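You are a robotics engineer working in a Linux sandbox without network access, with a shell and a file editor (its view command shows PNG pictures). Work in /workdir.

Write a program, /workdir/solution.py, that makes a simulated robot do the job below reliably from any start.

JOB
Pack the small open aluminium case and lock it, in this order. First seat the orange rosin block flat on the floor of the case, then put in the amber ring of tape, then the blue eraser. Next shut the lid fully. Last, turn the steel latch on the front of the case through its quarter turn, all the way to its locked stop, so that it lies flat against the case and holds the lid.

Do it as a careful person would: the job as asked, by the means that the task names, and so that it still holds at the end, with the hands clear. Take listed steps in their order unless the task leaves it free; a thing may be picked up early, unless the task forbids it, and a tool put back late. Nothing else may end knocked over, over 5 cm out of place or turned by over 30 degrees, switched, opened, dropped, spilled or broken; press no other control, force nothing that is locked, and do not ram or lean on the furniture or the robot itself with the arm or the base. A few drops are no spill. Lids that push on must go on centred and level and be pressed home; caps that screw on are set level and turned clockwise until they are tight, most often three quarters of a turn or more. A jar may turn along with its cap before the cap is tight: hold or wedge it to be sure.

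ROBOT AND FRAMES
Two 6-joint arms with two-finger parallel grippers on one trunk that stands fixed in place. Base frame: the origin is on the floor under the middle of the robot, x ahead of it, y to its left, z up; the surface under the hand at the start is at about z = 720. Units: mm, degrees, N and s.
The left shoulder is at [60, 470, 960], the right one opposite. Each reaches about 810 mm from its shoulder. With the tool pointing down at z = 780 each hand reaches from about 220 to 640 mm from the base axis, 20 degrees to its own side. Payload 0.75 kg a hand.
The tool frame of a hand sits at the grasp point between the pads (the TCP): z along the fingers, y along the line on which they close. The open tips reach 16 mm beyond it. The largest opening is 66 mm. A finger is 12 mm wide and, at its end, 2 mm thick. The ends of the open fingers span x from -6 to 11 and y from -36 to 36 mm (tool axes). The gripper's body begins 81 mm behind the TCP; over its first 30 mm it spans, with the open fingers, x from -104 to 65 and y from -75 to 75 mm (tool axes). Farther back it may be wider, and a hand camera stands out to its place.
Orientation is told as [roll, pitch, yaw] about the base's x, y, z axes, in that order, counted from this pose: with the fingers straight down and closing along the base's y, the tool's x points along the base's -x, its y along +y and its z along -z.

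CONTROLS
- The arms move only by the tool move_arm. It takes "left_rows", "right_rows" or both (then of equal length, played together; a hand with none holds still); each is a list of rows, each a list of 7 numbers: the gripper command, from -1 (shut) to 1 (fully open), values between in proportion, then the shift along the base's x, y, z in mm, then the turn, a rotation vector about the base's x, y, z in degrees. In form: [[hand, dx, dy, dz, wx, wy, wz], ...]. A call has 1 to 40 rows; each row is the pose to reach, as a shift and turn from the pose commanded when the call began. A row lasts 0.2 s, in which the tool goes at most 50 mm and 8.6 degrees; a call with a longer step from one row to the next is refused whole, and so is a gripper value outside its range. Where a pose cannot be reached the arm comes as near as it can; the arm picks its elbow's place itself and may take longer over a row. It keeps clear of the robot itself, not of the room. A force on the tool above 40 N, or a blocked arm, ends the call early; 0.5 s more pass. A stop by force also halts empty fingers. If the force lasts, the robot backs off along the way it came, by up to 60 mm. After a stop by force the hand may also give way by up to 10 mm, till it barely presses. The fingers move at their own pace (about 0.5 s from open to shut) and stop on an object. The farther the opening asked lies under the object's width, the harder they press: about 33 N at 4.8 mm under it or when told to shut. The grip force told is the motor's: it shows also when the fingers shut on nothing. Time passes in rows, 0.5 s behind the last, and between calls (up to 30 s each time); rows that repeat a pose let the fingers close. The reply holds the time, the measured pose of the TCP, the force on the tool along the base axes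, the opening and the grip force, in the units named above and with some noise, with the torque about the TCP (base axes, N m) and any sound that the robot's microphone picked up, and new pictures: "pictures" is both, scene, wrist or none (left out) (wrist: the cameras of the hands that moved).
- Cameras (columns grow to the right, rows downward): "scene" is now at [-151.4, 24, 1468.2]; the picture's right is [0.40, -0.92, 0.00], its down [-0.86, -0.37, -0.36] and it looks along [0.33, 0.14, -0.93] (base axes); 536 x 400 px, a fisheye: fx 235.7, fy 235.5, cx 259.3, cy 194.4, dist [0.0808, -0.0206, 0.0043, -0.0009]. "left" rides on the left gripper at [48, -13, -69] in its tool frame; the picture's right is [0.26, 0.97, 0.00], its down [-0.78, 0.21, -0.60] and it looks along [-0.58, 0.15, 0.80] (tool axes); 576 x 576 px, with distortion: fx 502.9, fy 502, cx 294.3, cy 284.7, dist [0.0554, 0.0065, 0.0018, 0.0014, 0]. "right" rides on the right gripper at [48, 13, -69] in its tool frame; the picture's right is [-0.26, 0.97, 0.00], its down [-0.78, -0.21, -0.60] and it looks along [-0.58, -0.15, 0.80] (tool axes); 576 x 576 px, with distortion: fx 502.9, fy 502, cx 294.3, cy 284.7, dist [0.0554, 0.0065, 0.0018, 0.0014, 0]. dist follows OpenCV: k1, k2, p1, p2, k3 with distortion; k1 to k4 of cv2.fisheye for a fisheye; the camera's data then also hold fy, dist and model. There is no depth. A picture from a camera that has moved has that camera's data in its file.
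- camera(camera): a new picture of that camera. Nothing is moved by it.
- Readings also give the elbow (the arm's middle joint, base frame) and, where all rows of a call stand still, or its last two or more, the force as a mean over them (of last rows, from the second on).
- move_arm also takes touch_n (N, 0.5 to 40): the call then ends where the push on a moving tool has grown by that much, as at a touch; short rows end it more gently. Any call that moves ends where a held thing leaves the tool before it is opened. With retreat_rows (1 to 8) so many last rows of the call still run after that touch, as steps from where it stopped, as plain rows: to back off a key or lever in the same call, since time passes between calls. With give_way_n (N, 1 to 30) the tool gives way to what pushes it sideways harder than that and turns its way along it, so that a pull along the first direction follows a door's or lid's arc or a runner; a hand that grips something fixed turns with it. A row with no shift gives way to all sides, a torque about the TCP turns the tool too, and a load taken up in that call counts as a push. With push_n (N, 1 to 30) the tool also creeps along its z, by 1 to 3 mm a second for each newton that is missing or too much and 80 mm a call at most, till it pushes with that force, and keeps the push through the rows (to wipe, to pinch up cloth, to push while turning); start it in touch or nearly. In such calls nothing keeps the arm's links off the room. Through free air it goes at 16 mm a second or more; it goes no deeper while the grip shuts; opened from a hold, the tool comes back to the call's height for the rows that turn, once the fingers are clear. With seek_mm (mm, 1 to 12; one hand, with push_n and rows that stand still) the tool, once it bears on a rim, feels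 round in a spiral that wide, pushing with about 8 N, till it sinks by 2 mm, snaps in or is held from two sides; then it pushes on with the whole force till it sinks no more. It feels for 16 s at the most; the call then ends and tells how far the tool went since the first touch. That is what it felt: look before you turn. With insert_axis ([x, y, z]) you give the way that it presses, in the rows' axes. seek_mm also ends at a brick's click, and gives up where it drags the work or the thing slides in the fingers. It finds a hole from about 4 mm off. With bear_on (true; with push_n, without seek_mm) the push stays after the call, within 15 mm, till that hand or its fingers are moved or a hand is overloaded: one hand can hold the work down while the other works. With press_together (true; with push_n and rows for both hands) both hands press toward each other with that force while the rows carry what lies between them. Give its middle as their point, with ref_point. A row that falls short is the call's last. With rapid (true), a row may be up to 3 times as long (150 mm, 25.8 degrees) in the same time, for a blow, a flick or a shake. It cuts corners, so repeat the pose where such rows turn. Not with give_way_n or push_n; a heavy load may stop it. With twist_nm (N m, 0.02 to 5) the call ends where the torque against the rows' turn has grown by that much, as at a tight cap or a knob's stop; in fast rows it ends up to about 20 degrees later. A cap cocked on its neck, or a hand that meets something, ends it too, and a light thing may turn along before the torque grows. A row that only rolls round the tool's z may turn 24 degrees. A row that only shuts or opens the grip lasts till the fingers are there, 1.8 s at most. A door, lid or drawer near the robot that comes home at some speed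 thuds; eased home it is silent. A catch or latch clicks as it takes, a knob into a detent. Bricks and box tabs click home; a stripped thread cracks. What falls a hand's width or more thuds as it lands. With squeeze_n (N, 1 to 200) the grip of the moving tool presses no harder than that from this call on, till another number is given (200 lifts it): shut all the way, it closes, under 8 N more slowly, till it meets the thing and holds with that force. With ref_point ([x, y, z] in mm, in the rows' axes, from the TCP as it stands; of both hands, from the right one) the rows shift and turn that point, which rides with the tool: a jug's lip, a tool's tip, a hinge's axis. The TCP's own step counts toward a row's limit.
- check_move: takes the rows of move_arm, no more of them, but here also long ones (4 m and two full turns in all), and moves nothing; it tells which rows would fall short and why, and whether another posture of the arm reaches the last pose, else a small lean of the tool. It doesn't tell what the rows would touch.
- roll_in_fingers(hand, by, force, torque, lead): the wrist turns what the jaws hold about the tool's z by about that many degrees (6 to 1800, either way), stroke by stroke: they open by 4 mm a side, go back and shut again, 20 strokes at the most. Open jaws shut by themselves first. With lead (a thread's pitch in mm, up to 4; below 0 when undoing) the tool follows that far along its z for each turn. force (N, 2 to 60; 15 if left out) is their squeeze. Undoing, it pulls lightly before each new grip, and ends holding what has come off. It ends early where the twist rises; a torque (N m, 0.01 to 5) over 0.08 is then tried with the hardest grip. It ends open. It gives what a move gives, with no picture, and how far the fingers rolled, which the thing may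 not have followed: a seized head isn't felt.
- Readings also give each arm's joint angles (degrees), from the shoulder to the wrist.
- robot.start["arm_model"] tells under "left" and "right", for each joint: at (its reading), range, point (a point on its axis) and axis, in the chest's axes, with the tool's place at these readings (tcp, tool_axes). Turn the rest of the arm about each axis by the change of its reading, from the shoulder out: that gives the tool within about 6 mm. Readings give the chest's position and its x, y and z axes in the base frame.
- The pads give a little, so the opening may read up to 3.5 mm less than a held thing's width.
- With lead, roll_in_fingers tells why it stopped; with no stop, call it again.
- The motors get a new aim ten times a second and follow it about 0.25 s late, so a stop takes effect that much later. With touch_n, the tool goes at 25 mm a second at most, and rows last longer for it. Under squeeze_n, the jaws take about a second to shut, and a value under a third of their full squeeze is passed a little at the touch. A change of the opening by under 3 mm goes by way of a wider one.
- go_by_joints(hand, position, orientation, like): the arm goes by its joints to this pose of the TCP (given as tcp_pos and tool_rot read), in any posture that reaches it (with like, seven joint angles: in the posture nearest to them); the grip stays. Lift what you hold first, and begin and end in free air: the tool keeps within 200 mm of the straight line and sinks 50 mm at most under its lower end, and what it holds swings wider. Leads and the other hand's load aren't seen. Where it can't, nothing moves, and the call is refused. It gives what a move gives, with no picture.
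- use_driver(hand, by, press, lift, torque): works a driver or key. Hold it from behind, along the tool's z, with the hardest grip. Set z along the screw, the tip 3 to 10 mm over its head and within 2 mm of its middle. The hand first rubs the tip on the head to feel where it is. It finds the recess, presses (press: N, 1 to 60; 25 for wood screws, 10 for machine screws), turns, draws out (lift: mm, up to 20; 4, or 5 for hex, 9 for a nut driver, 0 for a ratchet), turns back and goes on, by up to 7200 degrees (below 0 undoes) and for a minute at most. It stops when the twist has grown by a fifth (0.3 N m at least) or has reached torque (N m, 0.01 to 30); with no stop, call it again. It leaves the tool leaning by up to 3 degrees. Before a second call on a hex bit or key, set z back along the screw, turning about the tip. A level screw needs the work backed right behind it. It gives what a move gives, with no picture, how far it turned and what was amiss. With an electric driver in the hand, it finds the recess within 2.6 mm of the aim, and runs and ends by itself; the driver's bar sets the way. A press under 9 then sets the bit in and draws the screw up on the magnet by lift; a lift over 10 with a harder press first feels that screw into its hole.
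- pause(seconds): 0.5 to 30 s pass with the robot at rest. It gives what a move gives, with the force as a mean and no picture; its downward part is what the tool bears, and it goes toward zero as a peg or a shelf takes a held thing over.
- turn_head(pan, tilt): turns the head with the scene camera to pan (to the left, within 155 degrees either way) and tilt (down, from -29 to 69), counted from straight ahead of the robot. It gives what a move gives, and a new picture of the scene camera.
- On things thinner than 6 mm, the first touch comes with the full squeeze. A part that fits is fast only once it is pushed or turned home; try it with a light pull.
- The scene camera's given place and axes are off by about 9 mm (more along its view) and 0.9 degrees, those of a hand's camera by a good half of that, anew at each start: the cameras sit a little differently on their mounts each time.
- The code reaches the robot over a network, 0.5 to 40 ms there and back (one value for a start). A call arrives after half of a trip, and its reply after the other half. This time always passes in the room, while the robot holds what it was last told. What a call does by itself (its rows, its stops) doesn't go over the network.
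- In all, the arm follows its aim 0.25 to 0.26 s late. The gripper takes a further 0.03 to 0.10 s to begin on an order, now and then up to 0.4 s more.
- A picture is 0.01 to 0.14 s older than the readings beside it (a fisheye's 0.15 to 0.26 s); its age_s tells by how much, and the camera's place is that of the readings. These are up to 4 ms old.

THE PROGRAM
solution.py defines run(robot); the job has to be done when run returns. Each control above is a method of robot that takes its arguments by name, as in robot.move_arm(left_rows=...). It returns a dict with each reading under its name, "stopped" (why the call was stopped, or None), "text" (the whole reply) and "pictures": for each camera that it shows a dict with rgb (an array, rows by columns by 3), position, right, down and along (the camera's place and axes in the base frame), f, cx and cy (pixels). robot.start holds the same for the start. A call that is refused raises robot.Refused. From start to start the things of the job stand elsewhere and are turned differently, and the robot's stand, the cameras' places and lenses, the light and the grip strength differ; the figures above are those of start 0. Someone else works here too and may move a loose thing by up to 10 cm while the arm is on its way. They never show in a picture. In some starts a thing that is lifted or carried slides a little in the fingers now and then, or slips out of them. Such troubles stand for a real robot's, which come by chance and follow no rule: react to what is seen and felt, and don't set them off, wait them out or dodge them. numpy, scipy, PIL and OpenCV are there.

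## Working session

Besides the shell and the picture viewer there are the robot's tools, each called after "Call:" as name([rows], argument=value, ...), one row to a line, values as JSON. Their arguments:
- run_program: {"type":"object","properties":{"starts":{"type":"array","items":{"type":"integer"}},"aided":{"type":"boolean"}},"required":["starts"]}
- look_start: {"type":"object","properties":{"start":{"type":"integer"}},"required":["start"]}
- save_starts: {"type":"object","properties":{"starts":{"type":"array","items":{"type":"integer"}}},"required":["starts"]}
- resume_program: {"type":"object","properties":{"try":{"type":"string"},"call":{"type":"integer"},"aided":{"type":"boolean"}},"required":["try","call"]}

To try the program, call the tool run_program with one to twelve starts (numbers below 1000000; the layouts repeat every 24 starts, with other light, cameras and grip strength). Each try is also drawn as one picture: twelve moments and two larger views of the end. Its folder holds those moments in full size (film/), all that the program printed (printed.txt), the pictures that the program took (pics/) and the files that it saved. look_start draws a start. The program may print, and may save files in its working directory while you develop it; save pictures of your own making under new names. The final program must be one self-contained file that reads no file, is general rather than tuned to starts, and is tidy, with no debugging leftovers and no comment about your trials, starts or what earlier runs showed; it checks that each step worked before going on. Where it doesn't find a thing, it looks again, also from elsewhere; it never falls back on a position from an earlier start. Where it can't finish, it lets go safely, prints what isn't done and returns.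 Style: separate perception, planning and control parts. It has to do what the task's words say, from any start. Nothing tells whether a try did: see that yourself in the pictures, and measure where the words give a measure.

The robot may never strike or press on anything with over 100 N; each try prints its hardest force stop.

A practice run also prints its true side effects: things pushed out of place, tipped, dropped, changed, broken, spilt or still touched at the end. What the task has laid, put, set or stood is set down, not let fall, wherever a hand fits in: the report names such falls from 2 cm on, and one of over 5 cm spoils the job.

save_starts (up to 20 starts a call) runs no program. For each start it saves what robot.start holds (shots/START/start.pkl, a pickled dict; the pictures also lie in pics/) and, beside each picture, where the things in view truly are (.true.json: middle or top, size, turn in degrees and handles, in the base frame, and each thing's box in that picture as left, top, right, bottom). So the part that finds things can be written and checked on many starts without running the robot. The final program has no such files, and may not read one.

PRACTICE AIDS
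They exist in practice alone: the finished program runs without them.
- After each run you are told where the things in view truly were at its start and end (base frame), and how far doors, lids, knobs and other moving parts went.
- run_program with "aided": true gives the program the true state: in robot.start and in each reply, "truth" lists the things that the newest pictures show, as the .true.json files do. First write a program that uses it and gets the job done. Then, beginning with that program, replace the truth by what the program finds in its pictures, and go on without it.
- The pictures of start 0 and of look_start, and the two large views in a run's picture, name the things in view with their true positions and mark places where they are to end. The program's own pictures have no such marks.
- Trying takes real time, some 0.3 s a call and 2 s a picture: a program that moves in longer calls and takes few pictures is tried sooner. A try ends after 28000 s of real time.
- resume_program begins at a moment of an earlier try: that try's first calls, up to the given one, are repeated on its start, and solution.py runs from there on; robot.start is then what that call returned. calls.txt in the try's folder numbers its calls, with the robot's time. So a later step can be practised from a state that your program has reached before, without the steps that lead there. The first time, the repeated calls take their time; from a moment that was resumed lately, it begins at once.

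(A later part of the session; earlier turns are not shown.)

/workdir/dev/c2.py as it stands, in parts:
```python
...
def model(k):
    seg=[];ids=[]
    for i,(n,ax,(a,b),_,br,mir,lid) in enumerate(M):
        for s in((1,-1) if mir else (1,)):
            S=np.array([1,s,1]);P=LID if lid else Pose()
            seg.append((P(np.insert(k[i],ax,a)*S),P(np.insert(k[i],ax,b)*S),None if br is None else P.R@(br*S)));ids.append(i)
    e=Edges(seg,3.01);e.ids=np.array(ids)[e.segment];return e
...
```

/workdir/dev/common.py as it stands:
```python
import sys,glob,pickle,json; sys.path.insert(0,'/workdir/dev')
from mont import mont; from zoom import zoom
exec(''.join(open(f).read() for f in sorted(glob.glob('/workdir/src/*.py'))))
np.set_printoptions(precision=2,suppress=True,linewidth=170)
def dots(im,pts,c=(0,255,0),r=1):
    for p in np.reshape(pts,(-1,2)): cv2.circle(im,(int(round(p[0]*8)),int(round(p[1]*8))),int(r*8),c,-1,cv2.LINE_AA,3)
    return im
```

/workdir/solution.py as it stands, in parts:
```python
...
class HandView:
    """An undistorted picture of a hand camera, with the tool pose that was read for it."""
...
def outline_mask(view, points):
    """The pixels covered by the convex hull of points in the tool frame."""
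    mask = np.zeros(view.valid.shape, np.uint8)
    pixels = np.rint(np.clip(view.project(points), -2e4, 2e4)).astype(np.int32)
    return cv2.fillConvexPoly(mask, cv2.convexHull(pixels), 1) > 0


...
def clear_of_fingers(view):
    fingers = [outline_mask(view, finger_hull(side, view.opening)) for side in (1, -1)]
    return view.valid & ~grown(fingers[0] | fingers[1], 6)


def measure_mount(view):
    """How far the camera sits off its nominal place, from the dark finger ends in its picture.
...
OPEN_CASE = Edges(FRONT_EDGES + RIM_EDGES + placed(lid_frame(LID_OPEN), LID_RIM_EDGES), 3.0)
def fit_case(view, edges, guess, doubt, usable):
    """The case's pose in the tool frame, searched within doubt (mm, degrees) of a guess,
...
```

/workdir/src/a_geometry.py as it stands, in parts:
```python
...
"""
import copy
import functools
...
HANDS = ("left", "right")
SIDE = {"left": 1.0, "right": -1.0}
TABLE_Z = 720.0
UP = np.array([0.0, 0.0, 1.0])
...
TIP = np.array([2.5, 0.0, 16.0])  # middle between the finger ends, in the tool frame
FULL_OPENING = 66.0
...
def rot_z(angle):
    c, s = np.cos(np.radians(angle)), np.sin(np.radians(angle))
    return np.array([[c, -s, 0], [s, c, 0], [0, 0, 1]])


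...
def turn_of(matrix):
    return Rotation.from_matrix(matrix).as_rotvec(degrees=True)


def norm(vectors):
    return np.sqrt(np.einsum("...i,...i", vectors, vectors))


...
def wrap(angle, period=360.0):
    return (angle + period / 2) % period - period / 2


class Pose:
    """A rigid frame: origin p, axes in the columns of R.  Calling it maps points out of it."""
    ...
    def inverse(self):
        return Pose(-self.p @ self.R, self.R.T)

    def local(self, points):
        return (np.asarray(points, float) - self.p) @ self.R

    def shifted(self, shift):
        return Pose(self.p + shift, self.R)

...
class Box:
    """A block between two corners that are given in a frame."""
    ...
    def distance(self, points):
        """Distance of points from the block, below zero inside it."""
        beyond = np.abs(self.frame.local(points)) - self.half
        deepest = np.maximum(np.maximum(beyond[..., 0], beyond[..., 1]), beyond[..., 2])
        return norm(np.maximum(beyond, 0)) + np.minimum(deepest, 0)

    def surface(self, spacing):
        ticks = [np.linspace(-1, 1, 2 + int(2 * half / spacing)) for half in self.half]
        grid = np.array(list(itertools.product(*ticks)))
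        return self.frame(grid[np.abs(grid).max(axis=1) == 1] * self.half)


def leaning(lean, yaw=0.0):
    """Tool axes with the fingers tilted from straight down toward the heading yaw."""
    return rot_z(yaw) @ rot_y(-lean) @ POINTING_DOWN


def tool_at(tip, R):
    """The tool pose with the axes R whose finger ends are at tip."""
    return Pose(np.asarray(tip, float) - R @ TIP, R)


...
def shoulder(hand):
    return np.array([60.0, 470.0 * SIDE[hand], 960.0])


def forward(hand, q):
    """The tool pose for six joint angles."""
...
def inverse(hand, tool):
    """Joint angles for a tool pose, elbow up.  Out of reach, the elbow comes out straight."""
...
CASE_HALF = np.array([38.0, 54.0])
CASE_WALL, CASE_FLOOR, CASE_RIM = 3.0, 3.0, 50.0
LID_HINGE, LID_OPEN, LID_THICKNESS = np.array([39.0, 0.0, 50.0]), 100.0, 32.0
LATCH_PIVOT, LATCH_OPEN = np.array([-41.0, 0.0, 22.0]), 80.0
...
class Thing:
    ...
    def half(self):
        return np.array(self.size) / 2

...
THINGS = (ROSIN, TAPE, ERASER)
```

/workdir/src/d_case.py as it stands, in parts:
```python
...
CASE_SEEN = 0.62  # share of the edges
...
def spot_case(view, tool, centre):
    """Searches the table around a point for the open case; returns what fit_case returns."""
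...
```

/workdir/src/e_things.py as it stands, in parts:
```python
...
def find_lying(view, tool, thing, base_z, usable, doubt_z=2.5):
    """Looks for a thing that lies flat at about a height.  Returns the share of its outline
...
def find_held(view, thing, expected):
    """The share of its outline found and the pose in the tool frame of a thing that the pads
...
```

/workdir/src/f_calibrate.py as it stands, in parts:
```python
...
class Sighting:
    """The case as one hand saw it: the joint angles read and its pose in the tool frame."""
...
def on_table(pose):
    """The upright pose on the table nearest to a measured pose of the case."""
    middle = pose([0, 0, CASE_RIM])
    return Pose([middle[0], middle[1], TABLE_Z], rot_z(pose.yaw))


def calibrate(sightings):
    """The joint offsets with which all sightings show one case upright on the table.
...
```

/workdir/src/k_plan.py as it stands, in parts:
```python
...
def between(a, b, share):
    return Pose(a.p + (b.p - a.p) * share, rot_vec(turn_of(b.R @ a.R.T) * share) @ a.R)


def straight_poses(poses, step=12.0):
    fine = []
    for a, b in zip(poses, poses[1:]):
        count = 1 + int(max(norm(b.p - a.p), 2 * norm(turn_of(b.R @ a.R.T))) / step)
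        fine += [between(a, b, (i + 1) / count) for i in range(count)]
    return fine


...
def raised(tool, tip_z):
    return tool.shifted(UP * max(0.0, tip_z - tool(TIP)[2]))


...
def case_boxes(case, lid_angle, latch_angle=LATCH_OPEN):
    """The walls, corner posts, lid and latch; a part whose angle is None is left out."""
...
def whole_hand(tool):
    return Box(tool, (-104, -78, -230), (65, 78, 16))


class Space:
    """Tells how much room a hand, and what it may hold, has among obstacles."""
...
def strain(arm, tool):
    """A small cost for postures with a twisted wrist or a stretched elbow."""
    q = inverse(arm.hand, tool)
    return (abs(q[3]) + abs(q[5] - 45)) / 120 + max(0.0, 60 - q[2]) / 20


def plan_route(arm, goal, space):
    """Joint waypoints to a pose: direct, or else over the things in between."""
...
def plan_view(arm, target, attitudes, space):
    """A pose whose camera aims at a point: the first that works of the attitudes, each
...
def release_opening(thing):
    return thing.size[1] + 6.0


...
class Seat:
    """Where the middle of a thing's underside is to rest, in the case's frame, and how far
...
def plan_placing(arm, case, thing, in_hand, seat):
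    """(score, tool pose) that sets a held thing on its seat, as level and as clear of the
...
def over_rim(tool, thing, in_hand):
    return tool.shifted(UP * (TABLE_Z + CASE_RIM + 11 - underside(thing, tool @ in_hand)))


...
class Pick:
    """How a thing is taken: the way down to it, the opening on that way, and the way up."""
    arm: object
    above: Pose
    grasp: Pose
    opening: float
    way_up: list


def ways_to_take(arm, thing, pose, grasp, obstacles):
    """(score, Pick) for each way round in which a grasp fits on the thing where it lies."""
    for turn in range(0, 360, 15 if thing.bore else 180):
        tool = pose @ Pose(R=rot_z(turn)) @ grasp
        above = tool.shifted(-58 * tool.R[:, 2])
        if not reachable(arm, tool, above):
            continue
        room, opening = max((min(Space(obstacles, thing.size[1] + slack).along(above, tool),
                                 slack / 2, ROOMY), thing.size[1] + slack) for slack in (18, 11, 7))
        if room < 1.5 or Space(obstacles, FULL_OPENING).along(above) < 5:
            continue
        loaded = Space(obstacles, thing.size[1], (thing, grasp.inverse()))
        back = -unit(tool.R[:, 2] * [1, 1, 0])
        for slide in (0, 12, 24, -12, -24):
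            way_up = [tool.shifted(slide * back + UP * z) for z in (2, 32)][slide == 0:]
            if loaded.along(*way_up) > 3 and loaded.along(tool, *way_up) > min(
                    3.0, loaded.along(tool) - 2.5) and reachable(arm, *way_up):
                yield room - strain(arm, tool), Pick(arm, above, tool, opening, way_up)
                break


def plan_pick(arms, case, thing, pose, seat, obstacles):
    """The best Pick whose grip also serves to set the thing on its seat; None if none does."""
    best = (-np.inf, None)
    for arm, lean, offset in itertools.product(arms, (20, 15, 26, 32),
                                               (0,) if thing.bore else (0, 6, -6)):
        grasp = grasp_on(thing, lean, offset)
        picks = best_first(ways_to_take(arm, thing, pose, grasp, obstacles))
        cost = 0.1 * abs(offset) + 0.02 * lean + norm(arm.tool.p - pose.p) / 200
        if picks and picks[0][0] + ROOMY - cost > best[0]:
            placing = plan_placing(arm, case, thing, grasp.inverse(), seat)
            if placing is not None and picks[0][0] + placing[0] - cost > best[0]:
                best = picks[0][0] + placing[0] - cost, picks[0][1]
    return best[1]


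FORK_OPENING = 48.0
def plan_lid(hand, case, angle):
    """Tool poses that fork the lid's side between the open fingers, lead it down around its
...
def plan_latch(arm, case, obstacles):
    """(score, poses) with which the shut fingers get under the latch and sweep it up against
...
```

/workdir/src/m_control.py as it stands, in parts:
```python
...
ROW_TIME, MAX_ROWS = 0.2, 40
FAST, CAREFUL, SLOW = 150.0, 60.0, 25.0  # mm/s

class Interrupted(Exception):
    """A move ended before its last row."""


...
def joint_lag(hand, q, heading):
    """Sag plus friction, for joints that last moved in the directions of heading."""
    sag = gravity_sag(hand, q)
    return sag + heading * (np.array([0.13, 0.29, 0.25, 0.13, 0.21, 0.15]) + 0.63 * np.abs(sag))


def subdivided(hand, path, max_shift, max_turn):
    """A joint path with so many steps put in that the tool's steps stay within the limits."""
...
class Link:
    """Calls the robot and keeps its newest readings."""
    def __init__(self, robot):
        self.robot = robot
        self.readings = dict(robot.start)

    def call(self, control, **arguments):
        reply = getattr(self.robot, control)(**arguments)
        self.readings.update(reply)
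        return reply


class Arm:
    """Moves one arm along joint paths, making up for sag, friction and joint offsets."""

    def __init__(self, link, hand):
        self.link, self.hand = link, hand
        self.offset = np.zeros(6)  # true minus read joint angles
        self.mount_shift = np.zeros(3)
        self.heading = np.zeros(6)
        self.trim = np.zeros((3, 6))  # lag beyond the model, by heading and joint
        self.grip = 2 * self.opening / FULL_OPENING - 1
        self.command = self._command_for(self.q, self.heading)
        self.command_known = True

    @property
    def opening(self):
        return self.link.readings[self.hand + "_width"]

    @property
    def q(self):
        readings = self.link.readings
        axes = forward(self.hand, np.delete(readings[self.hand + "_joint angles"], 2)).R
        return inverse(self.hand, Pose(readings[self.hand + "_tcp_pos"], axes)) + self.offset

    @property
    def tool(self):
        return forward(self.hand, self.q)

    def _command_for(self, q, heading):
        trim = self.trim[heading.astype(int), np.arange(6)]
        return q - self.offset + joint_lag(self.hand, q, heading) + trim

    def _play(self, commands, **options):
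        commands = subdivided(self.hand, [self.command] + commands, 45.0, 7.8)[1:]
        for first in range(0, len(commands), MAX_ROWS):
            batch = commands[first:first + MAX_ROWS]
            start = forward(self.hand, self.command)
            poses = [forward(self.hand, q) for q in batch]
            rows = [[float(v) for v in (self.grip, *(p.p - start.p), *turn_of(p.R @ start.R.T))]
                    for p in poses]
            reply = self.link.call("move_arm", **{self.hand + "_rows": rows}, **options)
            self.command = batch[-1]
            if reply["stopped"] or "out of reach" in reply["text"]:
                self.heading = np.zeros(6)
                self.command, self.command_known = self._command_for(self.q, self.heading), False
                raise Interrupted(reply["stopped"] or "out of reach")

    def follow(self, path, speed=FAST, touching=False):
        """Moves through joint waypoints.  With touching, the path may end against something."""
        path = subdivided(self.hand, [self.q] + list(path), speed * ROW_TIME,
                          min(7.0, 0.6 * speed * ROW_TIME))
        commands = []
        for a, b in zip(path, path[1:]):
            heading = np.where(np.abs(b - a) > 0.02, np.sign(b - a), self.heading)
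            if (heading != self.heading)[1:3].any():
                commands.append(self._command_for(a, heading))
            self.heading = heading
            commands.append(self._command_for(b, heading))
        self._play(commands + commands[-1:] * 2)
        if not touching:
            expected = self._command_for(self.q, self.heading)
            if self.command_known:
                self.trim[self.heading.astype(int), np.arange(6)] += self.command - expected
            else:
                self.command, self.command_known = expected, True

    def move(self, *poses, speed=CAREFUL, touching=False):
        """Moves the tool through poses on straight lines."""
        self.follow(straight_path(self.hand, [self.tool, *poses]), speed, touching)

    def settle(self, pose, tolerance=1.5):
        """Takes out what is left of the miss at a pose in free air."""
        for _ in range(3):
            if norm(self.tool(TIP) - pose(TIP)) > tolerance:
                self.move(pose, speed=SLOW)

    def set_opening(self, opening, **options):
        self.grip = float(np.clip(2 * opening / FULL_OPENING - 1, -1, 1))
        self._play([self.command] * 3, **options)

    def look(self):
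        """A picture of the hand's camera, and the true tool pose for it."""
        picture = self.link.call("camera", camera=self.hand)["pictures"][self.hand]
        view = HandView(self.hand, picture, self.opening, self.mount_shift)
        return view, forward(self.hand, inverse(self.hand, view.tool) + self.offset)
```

```bash
cd /workdir && python3 - <<'E'
k=open('src/k_plan.py').read()
k=k.replace('''    """(score, Pick) for each way round in which a grasp fits on the thing where it lies."""
    for turn in range(0, 360, 15 if thing.bore else 180):
        tool = pose @ Pose(R=rot_z(turn)) @ grasp
''','''    """(score, Pick) for each way round in which a grasp fits on the thing where it lies.
    The grasp may be a little askew: the closing fingers turn the thing straight."""
    turns = (range(0, 360, 15), (0,)) if thing.bore else ((0, 180), (0, -7, 7, -14, 14))
    for turn, askew in itertools.product(*turns):
        tool = pose @ Pose(R=rot_z(turn + askew)) @ grasp
''')
k=k.replace("yield room - strain(arm, tool), Pick(arm, above, tool, opening, way_up)","yield (room - strain(arm, tool) - 0.25 * abs(askew) - 0.03 * abs(slide),\n                       Pick(arm, above, tool, opening, way_up, grasp.inverse()))")
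k=k.replace("    way_up: list\n","    way_up: list\n    in_hand: Pose\n")
k=k.replace('''"""How a thing is taken: the way down to it, the opening on that way, and the way up."""''','''"""How a thing is taken: the way down, the opening on it, the way up and how it is held."""''')
k=k.replace("(20, 15, 26, 32)","(20, 15, 26, 32, 9)")
open('src/k_plan.py','w').write(k)

m=open('src/m_control.py').read()
m=m[:m.index("class Arm:")]+'''class Arm:
    """Moves one arm along joint paths, making up for sag, friction and joint offsets."""

    def __init__(self, link, hand):
        self.link, self.hand = link, hand
        self.offset = np.zeros(6)  # true minus read joint angles
        self.mount_shift = np.zeros(3)
        self.heading = np.zeros(6)  # the direction in which each joint moved last
        self.bias, self.band, self.learnt_heading = np.zeros((3, 6))  # lag beyond the model
        self.grip = 2 * self.opening / FULL_OPENING - 1
        self.command, self.command_known = self._command_for(self.q), True

    @property
    def opening(self):
        return self.link.readings[self.hand + "_width"]

    @property
    def q(self):
        readings = self.link.readings
        axes = forward(self.hand, np.delete(readings[self.hand + "_joint angles"], 2)).R
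        return inverse(self.hand, Pose(readings[self.hand + "_tcp_pos"], axes)) + self.offset

    @property
    def tool(self):
        return forward(self.hand, self.q)

    def _command_for(self, q):
        return (q - self.offset + joint_lag(self.hand, q, self.heading)
                + self.bias + self.heading * self.band)

    def _learn(self):
        """Takes the lag at which the arm has come to rest in free air into the model."""
        if self.command_known:
            miss = np.clip(self.command - self._command_for(self.q), -0.6, 0.6)
            to_band = 0.4 * (self.heading * self.learnt_heading < 0)
            self.band = np.clip(self.band + to_band * miss * self.heading, -0.25, 0.4)
            self.bias = self.bias + (1 - to_band) * miss
        else:
            self.command, self.command_known = self._command_for(self.q), True
        self.learnt_heading = self.heading

    def _play(self, commands, **options):
        commands = subdivided(self.hand, [self.command] + commands, 45.0, 7.8)[1:]
        for first in range(0, len(commands), MAX_ROWS):
            batch = commands[first:first + MAX_ROWS]
            start = forward(self.hand, self.command)
            poses = [forward(self.hand, q) for q in batch]
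            rows = [[float(v) for v in (self.grip, *(p.p - start.p), *turn_of(p.R @ start.R.T))]
                    for p in poses]
            reply = self.link.call("move_arm", **{self.hand + "_rows": rows}, **options)
            self.command = batch[-1]
            if reply["stopped"] or "out of reach" in reply["text"]:
                self.heading = np.zeros(6)
                self.command, self.command_known = self._command_for(self.q), False
                raise Setback(f"{self.hand} arm stopped: {reply['stopped'] or 'out of reach'}")

    def follow(self, path, speed=FAST, touching=False):
        """Moves through joint waypoints.  With touching, the path may end against something."""
        path = subdivided(self.hand, [self.q] + list(path), speed * ROW_TIME,
                          min(7.0, 0.6 * speed * ROW_TIME))
        commands = []
        for a, b in zip(path, path[1:]):
            before = self.heading
            self.heading = np.where(np.abs(b - a) > 0.02, np.sign(b - a), before)
            if (self.heading != before)[1:3].any():
                commands.append(self._command_for(a))
            commands.append(self._command_for(b))
        easing = self._command_for(0.3 * path[-2] + 0.7 * path[-1])
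        self._play(commands[:-1] + [easing] + commands[-1:] * 3)
        if not touching:
            self._learn()

    def move(self, *poses, speed=CAREFUL, touching=False):
        """Moves the tool through poses on straight lines."""
        self.follow([inverse(self.hand, pose) for pose in straight_poses([self.tool, *poses])],
                    speed, touching)

    def miss(self, pose):
        """Where the finger ends are, counted from where a pose has them."""
        return self.tool(TIP) - pose(TIP)

    def settle(self, pose, tolerance=1.2):
        """Takes out what is left of the sideways miss at a pose in free air."""
        for _ in range(3):
            if norm(self.miss(pose) * [1, 1, 0.4]) > tolerance:
                self.move(pose, speed=SLOW)

    def set_opening(self, opening):
        """Moves the fingers; the arm stays where it is and no longer presses."""
        self.grip = float(np.clip(2 * opening / FULL_OPENING - 1, -1, 1))
        for _ in range(3):
            before = self.opening
            self._play([self._command_for(self.q)] * 3)
            if abs(self.opening - opening) < 1.5 or abs(self.opening - before) < 0.5:
                break

    def look(self):
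        """A picture of the hand's camera, and the true tool pose for it."""
        picture = self.link.call("camera", camera=self.hand)["pictures"][self.hand]
        view = HandView(self.hand, picture, self.opening, self.mount_shift)
        return view, forward(self.hand, inverse(self.hand, view.tool) + self.offset)
'''
m=m.replace('''class Interrupted(Exception):
    """A move ended before its last row."""''','''class Setback(Exception):
    """A step did not go as planned."""''')
m=m.replace('''        reply = getattr(self.robot, control)(**arguments)
        self.readings.update(reply)
''','''        try:
            reply = getattr(self.robot, control)(**arguments)
        except self.robot.Refused as refusal:
            raise Setback(f"{control} refused: {refusal}") from refusal
        self.readings.update(reply)
        self.clicks += sum("click" in line for line in reply["text"].splitlines()
                           if "heard" in line)
''').replace("        self.readings = dict(robot.start)\n","        self.readings = dict(robot.start)\n        self.clicks = 0\n")
open('src/m_control.py','w').write(m)
E
cat > src/p_job.py <<'E'


# ======================================================================================
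# Job
# ======================================================================================

# Attitudes of a looking hand: lean, yaw toward the other arm's side, distance.
FRONT_VIEWS = [(18, 0, 215), (24, 10, 230), (30, 20, 250)]
CALIBRATION_VIEWS = [[(10, 0, 260), (18, 5, 260), (26, 15, 260)],
                     [(12, 42, 215), (20, 42, 230)],
                     [(24, -12, 185), (24, 0, 195), (28, 15, 215)]]
STEEP_VIEWS = [(lean, yaw, 235) for lean in (-10, -5, 0, 5, 10, 15) for yaw in (25, 40)]
SURVEY_VIEWS = [(lean, yaw, distance) for distance in (320, 280) for lean in (-20, -10, 0, 10)
                for yaw in (0, 30)]


class Job:
    """The steps of the job, with what is known of the scene."""

    def __init__(self, robot):
        self.link = Link(robot)
        self.arms = [Arm(self.link, hand) for hand in HANDS]
        self.case = None
        self.lid_angle = LID_OPEN
        self.on_table = {}  # thing: pose in the base frame
        self.packed = {}  # thing: pose in the case's frame

    # ---- moving about ----

    def obstacles(self, arm=None, without=None, latch_angle=LATCH_OPEN):
        boxes = [Box(pose, -thing.half, thing.half) for thing, pose in self.on_table.items()
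                 if thing is not without]
        if self.case is not None:
            boxes += case_boxes(self.case, self.lid_angle, latch_angle)
        if arm is not None:
            boxes += [whole_hand(other.tool) for other in self.arms if other is not arm]
        return boxes

    def park(self, arm):
        rest = Pose([300, 340 * SIDE[arm.hand], 890], leaning(-20))
        if norm(arm.tool.p - rest.p) > 25:
            arm.follow(plan_route(arm, rest, Space(self.obstacles(arm), arm.opening)))

    def travel(self, arm, goal, load=None):
        """Takes a hand to a pose in free air, with the other hand out of the way."""
        for other in self.arms:
            if other is not arm:
                self.park(other)
        arm.follow(plan_route(arm, goal, Space(self.obstacles(arm), arm.opening, load)),
                   FAST if load is None else 0.7 * FAST)

    def look_at(self, arm, target, attitudes):
        goal = plan_view(arm, target, attitudes, Space(self.obstacles(), FULL_OPENING))
        if goal is None:
            raise Setback("no place to look from")
        if arm.opening < FULL_OPENING - 2:
            arm.set_opening(FULL_OPENING)
        self.travel(arm, goal)
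        return arm.look()

    def nearest_arm(self, point):
        return min(self.arms, key=lambda arm: norm(shoulder(arm.hand) - point))

    # ---- getting to know the hands and the scene ----

    def measure_mounts(self):
        for arm in self.arms:
            self.park(arm)
        for arm in self.arms:
            fits = [measure_mount(arm.look()[0])]
            for step in (-60, -60, -60):
                if max(share for _, share in fits) < 0.78:
                    self.travel(arm, arm.tool.shifted([0, step * SIDE[arm.hand], -15]))
                    fits.append(measure_mount(arm.look()[0]))
            arm.mount_shift = max(fits, key=lambda fit: fit[1])[0]

    def search_case(self):
        """Looks over the table until the open case shows; returns that Sighting."""
        for x, y in ((470, 10), (470, -70), (470, 110), (380, -10), (470, -180), (470, 220)):
            target = np.array([x, y, TABLE_Z + CASE_RIM])
            arm = self.nearest_arm(target)
            view, tool = self.look_at(arm, target, [(12, 0, 370), (5, 15, 350)])
            case, share = spot_case(view, tool, target)
            if share > CASE_SEEN:
                return Sighting(arm.hand, inverse(arm.hand, view.tool), case)
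        raise Setback("the case is not to be seen")

    def sight_case(self, arm, attitudes, doubt):
        view, tool = self.look_at(arm, self.case([0, 0, CASE_RIM]), attitudes)
        case, share = fit_case(view, OPEN_CASE, tool.inverse() @ self.case, doubt,
                               clear_of_fingers(view))
        return [Sighting(arm.hand, inverse(arm.hand, view.tool), case)] * int(share > CASE_SEEN)

    def calibrate_arms(self):
        """Finds the case, and from several views of it the arms' joint offsets."""
        sightings = [self.search_case()]

        def adopt():
            offsets, self.case, misses = calibrate(sightings)
            for each in self.arms:
                each.offset = offsets[each.hand]
            return misses

        misses = adopt()
        for arm in sorted(self.arms, key=lambda each: each.hand != sightings[0].hand):
            for attitudes in CALIBRATION_VIEWS:
                known = any(sighting.hand == arm.hand for sighting in sightings)
                sightings += self.sight_case(arm, attitudes, (12, 4) if known else (24, 7))
                misses = adopt()
        good = [sighting.hand for sighting, miss in zip(sightings, misses) if miss < 5]
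        if min(good.count(hand) for hand in HANDS) < 2 or misses.max() > 15:
            raise Setback("the views of the case do not agree")

    def note_things(self, view, tool):
        """Notes the things that a picture shows on the table; returns them."""
        body = Box(self.case, (*-CASE_HALF, 0), (*CASE_HALF, CASE_RIM)).surface(200)
        usable = clear_of_fingers(view) & ~outline_mask(view, tool.local(body))
        seen = []
        for thing in THINGS:
            if thing not in self.packed:
                share, pose = find_lying(view, tool, thing, TABLE_Z, usable)
                if share > THING_SEEN:
                    self.on_table[thing] = Pose(pose.p, rot_z(pose.yaw))
                    seen.append(thing)
        return seen

    def survey(self, wanted, near):
        """Looks over the table, from a point outward, until the wanted things have shown."""
        missing = set(wanted)
        rounds = [[(330, y) for y in (-270, -135, 0, 135, 270)],
                  [(x, y) for x in (250, 470) for y in (-330, -200, -70, 70, 200, 330)]]
        for places in rounds:
            for place in sorted(places, key=lambda p: norm(p - near[:2])):
                target = np.array([*place, TABLE_Z])
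                with contextlib.suppress(Setback):
                    missing -= set(self.note_things(*self.look_at(self.nearest_arm(target), target,
                                                                  SURVEY_VIEWS)))
                if not missing:
                    return

    # ---- packing ----

    def seat_for(self, thing):
        """The floor for the first thing, the top of the one before for the others."""
        if not self.packed:
            return Seat(np.array([0.0, 0.0, CASE_FLOOR]), 7.0)
        below, pose = list(self.packed.items())[-1]
        room = CASE_HALF - CASE_WALL - 7 - thing.half[:2]
        return Seat(np.append(np.clip(pose.p[:2], -room, room), pose(below.hull)[:, 2].max()), 2.0)

    def close_in(self, thing):
        """Brings a hand over the thing until a fresh picture agrees with the planned Pick."""
        arms = self.arms
        for _ in range(5):
            pose = self.on_table[thing]
            pick = plan_pick(arms, self.case, thing, pose, self.seat_for(thing),
                             self.obstacles(without=thing))
            if pick is None:
                raise Setback(f"no way to take the {thing.name}")
            arm = pick.arm
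            if arm.opening < FULL_OPENING - 2:
                arm.set_opening(FULL_OPENING)
            self.travel(arm, pick.above)
            if thing not in self.note_things(*arm.look()):
                self.lost_near = self.on_table.pop(thing).p
                raise Setback(f"the {thing.name} is no longer where it was")
            seen = self.on_table[thing]
            turn = 0.0 if thing.bore else wrap(seen.yaw - pose.yaw, 180)
            if norm(seen.p - pose.p) < 3 and abs(turn) < 3:
                return pick.moved(Pose(seen.p, rot_z(turn)) @ Pose(-pose.p))
        raise Setback(f"the {thing.name} does not stay put")

    def take(self, thing, pick):
        arm = pick.arm
        arm.set_opening(pick.opening)
        near = between(pick.grasp, pick.above, 0.3)
        arm.move(near)
        arm.settle(near)
        arm.move(pick.grasp, speed=SLOW, touching=True)
        if arm.miss(pick.grasp)[2] > 1.0:
            arm.move(pick.grasp.shifted(-UP * min(4.0, arm.miss(pick.grasp)[2])), speed=SLOW,
                     touching=True)
        if norm(arm.miss(pick.grasp)) < 4.5:
            arm.set_opening(0)
        if not -5 < arm.opening - thing.size[1] < 2.5:
            arm.set_opening(pick.opening)
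            arm.move(pick.above)
            raise Setback(f"the fingers missed the {thing.name}")
        self.lost_near = self.on_table.pop(thing).p
        arm.move(*pick.way_up)

    def in_hand(self, arm, thing, expected):
        if arm.opening < thing.size[1] - 6:
            raise Setback(f"the {thing.name} has left the fingers")
        share, pose = find_held(arm.look()[0], thing, expected)
        return expected

    def set_down(self, arm, thing, in_hand):
        seat = self.seat_for(thing)
        in_hand = self.in_hand(arm, thing, in_hand)
        _, goal = plan_placing(arm, self.case, thing, in_hand, seat)
        above = over_rim(goal, thing, in_hand)
        self.travel(arm, above.shifted(6 * UP), (thing, in_hand))
        arm.move(above, speed=SLOW)
        arm.settle(above)
        in_hand = self.in_hand(arm, thing, in_hand)
        arm.move(between(above, goal, 0.45))
        arm.move(goal.shifted(7 * UP))
        for depth in (5, 9, 13):
            lowest = goal.shifted(-depth * UP)
            arm.move(lowest, speed=SLOW, touching=True)
            if arm.miss(lowest)[2] > 3:
                break
        placed = self.case.inverse() @ arm.tool @ in_hand
        arm.set_opening(release_opening(thing))
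        arm.move(raised(arm.tool, TABLE_Z + CASE_RIM + 15))
        return placed

    def inspect_case(self, arm):
        view, tool = self.look_at(arm, self.case([0, 0, 40]), STEEP_VIEWS)
        case, share = fit_case(view, OPEN_CASE, tool.inverse() @ self.case, (12, 3),
                               clear_of_fingers(view))
        if share > CASE_SEEN:
            self.case = on_table(tool @ case)

    def pack(self, thing):
        for _ in range(3):
            try:
                if thing not in self.on_table:
                    self.survey([thing], self.lost_near)
                pick = self.close_in(thing)
                self.take(thing, pick)
                break
            except Setback as setback:
                print(setback)
        placed = self.set_down(pick.arm, thing, pick.in_hand)
        seat = self.seat_for(thing)
        self.packed[thing] = Pose([*placed.p[:2], seat.point[2] + thing.half[2]], rot_z(placed.yaw))
        self.inspect_case(pick.arm)

    # ---- shutting and locking ----

    def shut_lid(self):
        arm = self.arms[0]
        beside, swing, away = plan_lid(arm.hand, self.case, self.lid_angle)
        self.travel(arm, beside)
        arm.look()
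        arm.set_opening(FORK_OPENING)
        arm.move(between(beside, swing[0], 0.5))
        arm.move(swing[0], speed=SLOW)
        arm.move(*swing[1:-2], speed=SLOW)
        arm.move(*swing[-2:], speed=SLOW, touching=True)
        arm.move(away, speed=SLOW)
        self.lid_angle = 0.0
        self.look_at(arm, self.case([-38, 0, CASE_RIM]), FRONT_VIEWS)

    def lock_latch(self):
        arm = self.arms[0]
        _, tools = plan_latch(arm, self.case, self.obstacles(latch_angle=None))
        arm.set_opening(0)
        self.travel(arm, tools[0])
        arm.move(between(tools[0], tools[1], 0.7))
        arm.move(*tools[1:3], speed=SLOW)
        arm.move(*tools[3:], speed=SLOW, touching=True)
        clicks = self.link.clicks
        for x in (-47, -44, -41):
            arm.move(tool_at(self.case([x, 0, 48]), tools[-1].R), speed=SLOW, touching=True)
        arm.move(tool_at(self.case([-90, 0, 60]), tools[-1].R))
        self.look_at(arm, self.case([-38, 0, CASE_RIM]), FRONT_VIEWS)
        self.look_at(arm, self.case([-38, 0, CASE_RIM]), [(20, 60, 190)])


def run(robot):
    job = Job(robot)
    job.measure_mounts()
    job.calibrate_arms()
    job.survey(THINGS, np.array([330, -1]))
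    for thing in THINGS:
        job.pack(thing)
    job.shut_lid()
    job.lock_latch()
    for arm in job.arms:
        job.park(arm)
E
python3 - <<'E'
a=open('/workdir/src/a_geometry.py').read().replace("import copy","import contextlib\nimport copy");open('/workdir/src/a_geometry.py','w').write(a)
k=open('/workdir/src/k_plan.py').read().replace("    in_hand: Pose\n","""    in_hand: Pose

    def moved(self, change):
        return Pick(self.arm, change @ self.above, change @ self.grasp, self.opening,
                    [change @ tool for tool in self.way_up], self.in_hand)
""");open('/workdir/src/k_plan.py','w').write(k)
E
cat > dev/dbg1.py <<'E'

import pickle,inspect,time,traceback
np.set_printoptions(precision=1,suppress=True,linewidth=200)
LOG=[];TR=open('trace.txt','w');J=[None]
def say(*a): print(*a,file=TR,flush=True)
def where(): return '/'.join(f.function for f in inspect.stack(0)[::-1] if hasattr(Job,f.function) or f.function in('settle','set_opening'))
_call=Link.call
def _logged(self,control,**a):
    r=_call(self,control,**a);j=J[0]
    st=dict(off={x.hand:x.offset for x in j.arms},mount={x.hand:x.mount_shift for x in j.arms},case=j.case and (j.case.p,j.case.R),where=where(),packed={t.name:(p.p,p.R) for t,p in j.packed.items()})
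    LOG.append((control,a,{**self.readings,'pictures':r.get('pictures',{}),'truth':r.get('truth',[])},st))
    x=[l for l in r['text'].split('\n') if not l.startswith(('left_','right_','chest','head pan','time'))]
    if control=='camera':
        say(len(LOG),'PIC',a['camera'],st['where'],[(t['name'][-6:],t.get('now') if 'now' in t else (t['centre'],t.get('yaw'),t.get('tilt'))) for t in r.get('truth',[]) if t['name'] in('parts case lid','parts case latch','aluminium parts case','rosin block','amber tape roll','blue eraser')])
    elif x or r['stopped']: say(len(LOG),'TEXT',x,r['stopped'])
    return r
Link.call=_logged
_follow=Arm.follow
def _f(self,path,*a,**k):
    path=list(path)
    try: _follow(self,path,*a,**k)
    finally:
        g=forward(self.hand,path[-1]);say(len(LOG),'%.0fs'%self.link.readings['time_s'],self.hand[0],where(),'to',g(TIP),'miss',self.miss(g),'w',self.opening)
Arm.follow=_f
def _wrapf(name,fmt):
    f=globals()[name]
    def g(*a,**k):
        t=time.process_time();r=f(*a,**k);say('   ',name,fmt(r,a),'%.1fs'%(time.process_time()-t));return r
    globals()[name]=g
_wrapf('measure_mount',lambda r,a:(r[0],'%.2f'%r[1]))
_wrapf('fit_case',lambda r,a:'%.2f'%r[1])
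_wrapf('calibrate',lambda r,a:(r[1].p,'%.1f'%r[1].yaw,r[2]))
_wrapf('find_lying',lambda r,a:(a[2].name,'%.2f'%r[0],r[1] and r[1].p,r[1] and round(r[1].yaw)))
_wrapf('find_held',lambda r,a:('%.2f'%r[0],r[1].p-a[2].p,turn_of(r[1].R@a[2].R.T)))
_init=Job.__init__
def _i(self,robot): J[0]=self;_init(self,robot)
Job.__init__=_i
_run=run
def run(robot):
    try: _run(robot)
    except Exception: print(traceback.format_exc()[-500:])
    finally: pickle.dump(LOG,open('log.pkl','wb'))
E
cat src/*.py dev/dbg1.py > solution.py; python3 dev/p1.py 3 4 10 16| sed 's/np.float64//g'
```

```text
3  | r lean 9 op54 up1 pl 4.8 tilt 5 yaw -0 [2. 0.]  1s | l lean32 op34 up1 pl 7.4 tilt 0 yaw -7 [ 2. -0.]  0s [(21.8), (21.6)] [True, True]
4  | r lean 9 op54 up1 pl 4.8 tilt 5 yaw  0 [ 2. -0.]  1s | r lean20 op58 up1 pl 6.9 tilt 0 yaw  0 [ 2. -0.]  1s | r lean 9 op34 up1 pl 8.2 tilt 0 yaw  0 [ 2. -0.]  1s [(21.8), (21.6)] [True, True]
10  | r lean 9 op54 up1 pl 4.8 tilt 5 yaw  0 [ 2. -0.]  2s | r lean 9 op58 up1 pl 9.7 tilt 0 yaw  0 [2. 0.]  1s | l lean20 op34 up1 pl 8.2 tilt 0 yaw  0 [2. 0.]  1s [(18.4), (17.9)] [True, True]
16  | r lean 9 op54 up1 pl 4.8 tilt 5 yaw -0 [2. 0.]  2s | l lean20 op58 up1 pl 6.9 tilt 0 yaw  0 [2. 0.]  0s | l lean 9 op34 up1 pl 8.2 tilt 0 yaw  0 [2. 0.]  0s [(18.2), (18.2)] [True, True]
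```

Call:
run_program(starts=[0], aided=true)

```text
start 0: the program ran to its end; ended at 119 s after 47 calls; force stops 1, the hardest at 40 N; side effects: rosin is still touched; picture: runs/010_start0/film.png
truly, at the start (base frame, mm): rosin block middle [426.0, -242.0, 728.0], turned 169.0 degrees; parts case top [470.0, 0.0, 723.0], turned -90.0 degrees; amber tape roll middle [271.0, -17.0, 726.0], turned 30.0 degrees; blue eraser middle [267.0, 97.0, 724.0], turned -7.0 degrees; parts case lid middle [537.0, 0.0, 805.0], turned to 100.0 degrees (shut 0.0, open 100.0); parts case latch middle [415.0, 0.0, 743.0], turned to 80.0 degrees (shut 0.0, open 80.0); parts case handle middle [554.0, 0.0, 817.0], turned to 0.0 degrees (shut 0.0, open 178.0); aluminium parts case middle [470.0, 0.0, 745.0], turned -90.0 degrees; navy curtain middle [574.0, -482.0, 1033.0], its own corners [[554.0, -649.0, 153.0], [583.0, -308.0, 154.0], [587.0, -305.0, 1910.0], [569.0, -650.0, 1910.0]], 2% lying open
truly, at the end (base frame, mm): rosin block middle [472.0, -1.0, 800.0], turned -90.0 degrees; parts case top [470.0, 0.0, 723.0], turned -90.0 degrees; amber tape roll middle [271.0, -17.0, 726.0], turned 30.0 degrees; blue eraser middle [267.0, 97.0, 724.0], turned -7.0 degrees; parts case lid middle [537.0, 0.0, 805.0], turned to 100.0 degrees (shut 0.0, open 100.0); parts case latch middle [415.0, 0.0, 743.0], turned to 80.0 degrees (shut 0.0, open 80.0); aluminium parts case middle [470.0, 0.0, 745.0], turned -90.0 degrees; parts case handle middle [554.0, 0.0, 817.0], turned to 0.0 degrees (shut 0.0, open 178.0); sealed cleaner tin middle [679.0, 73.0, 788.0], turned 83.0 degrees; glass screen guard middle [602.0, 171.0, 720.0], turned 142.0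 degrees; phone display middle [727.0, 67.0, 792.0], turned 173.0 degrees; alcohol bottle middle [719.0, -152.0, 766.0], turned 72.0 degrees; steel parts dish middle [540.0, 455.0, 728.0], turned 90.0 degrees; white wiping rag middle [693.0, 213.0, 724.0], its own corners [[693.0, 114.0, 721.0], [629.0, 206.0, 721.0], [696.0, 307.0, 721.0], [631.0, 221.0, 723.0]], 58% lying open; toothpick pot cap middle [709.0, -226.0, 784.0], turned 90.0 degrees; repair book cover middle [595.0, 338.0, 734.0], turned to -0.0 degrees (shut 0.0, open 180.0)
truly, parts that move: parts case lid turns from 0 (shut) to 100 (open) degrees: 100 at the start, 100 to 100 on the way, 100 at the end; parts case latch turns from 0 (shut) to 80 (open) degrees: 80 at the start, 80 to 80 on the way, 80 at the end; parts case handle turns from 0 (shut) to 178 (open) degrees: 0 at the start, 0 to 0 on the way, 0 at the end; repair book cover turns from 0 (shut) to 180 (open) degrees: -0 at the start, -0 to -0 on the way, -0 at the end; nipper handle turns from 0 (shut) to 28 (open) degrees: -0 at the start, -0 to -0 on the way, -0 at the end; lamp lower arm turns from -15 (shut) to 35 (open) degrees: -0 at the start, -0 to -0 on the way, -0 at the end
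^^^^^^^
  File "solution.py", line 1031, in follow
    self._play(commands[:-1] + [easing] + commands[-1:] * 3)
    ~~~~~~~~~~^^^^^^^^^^^^^^^^^^^^^^^^^^^^^^^^^^^^^^^^^^^^^^
  File "solution.py", line 1017, in _play
    raise Setback(f"{self.hand} arm stopped: {reply['stopped'] or 'out of reach'}")
<run_path>.Setback: right arm stopped: stopped in row 31 (right hand): the force on the tool passed its limit at 40 N (the readings are from after the stop); the commanded pose is now the measured one
```

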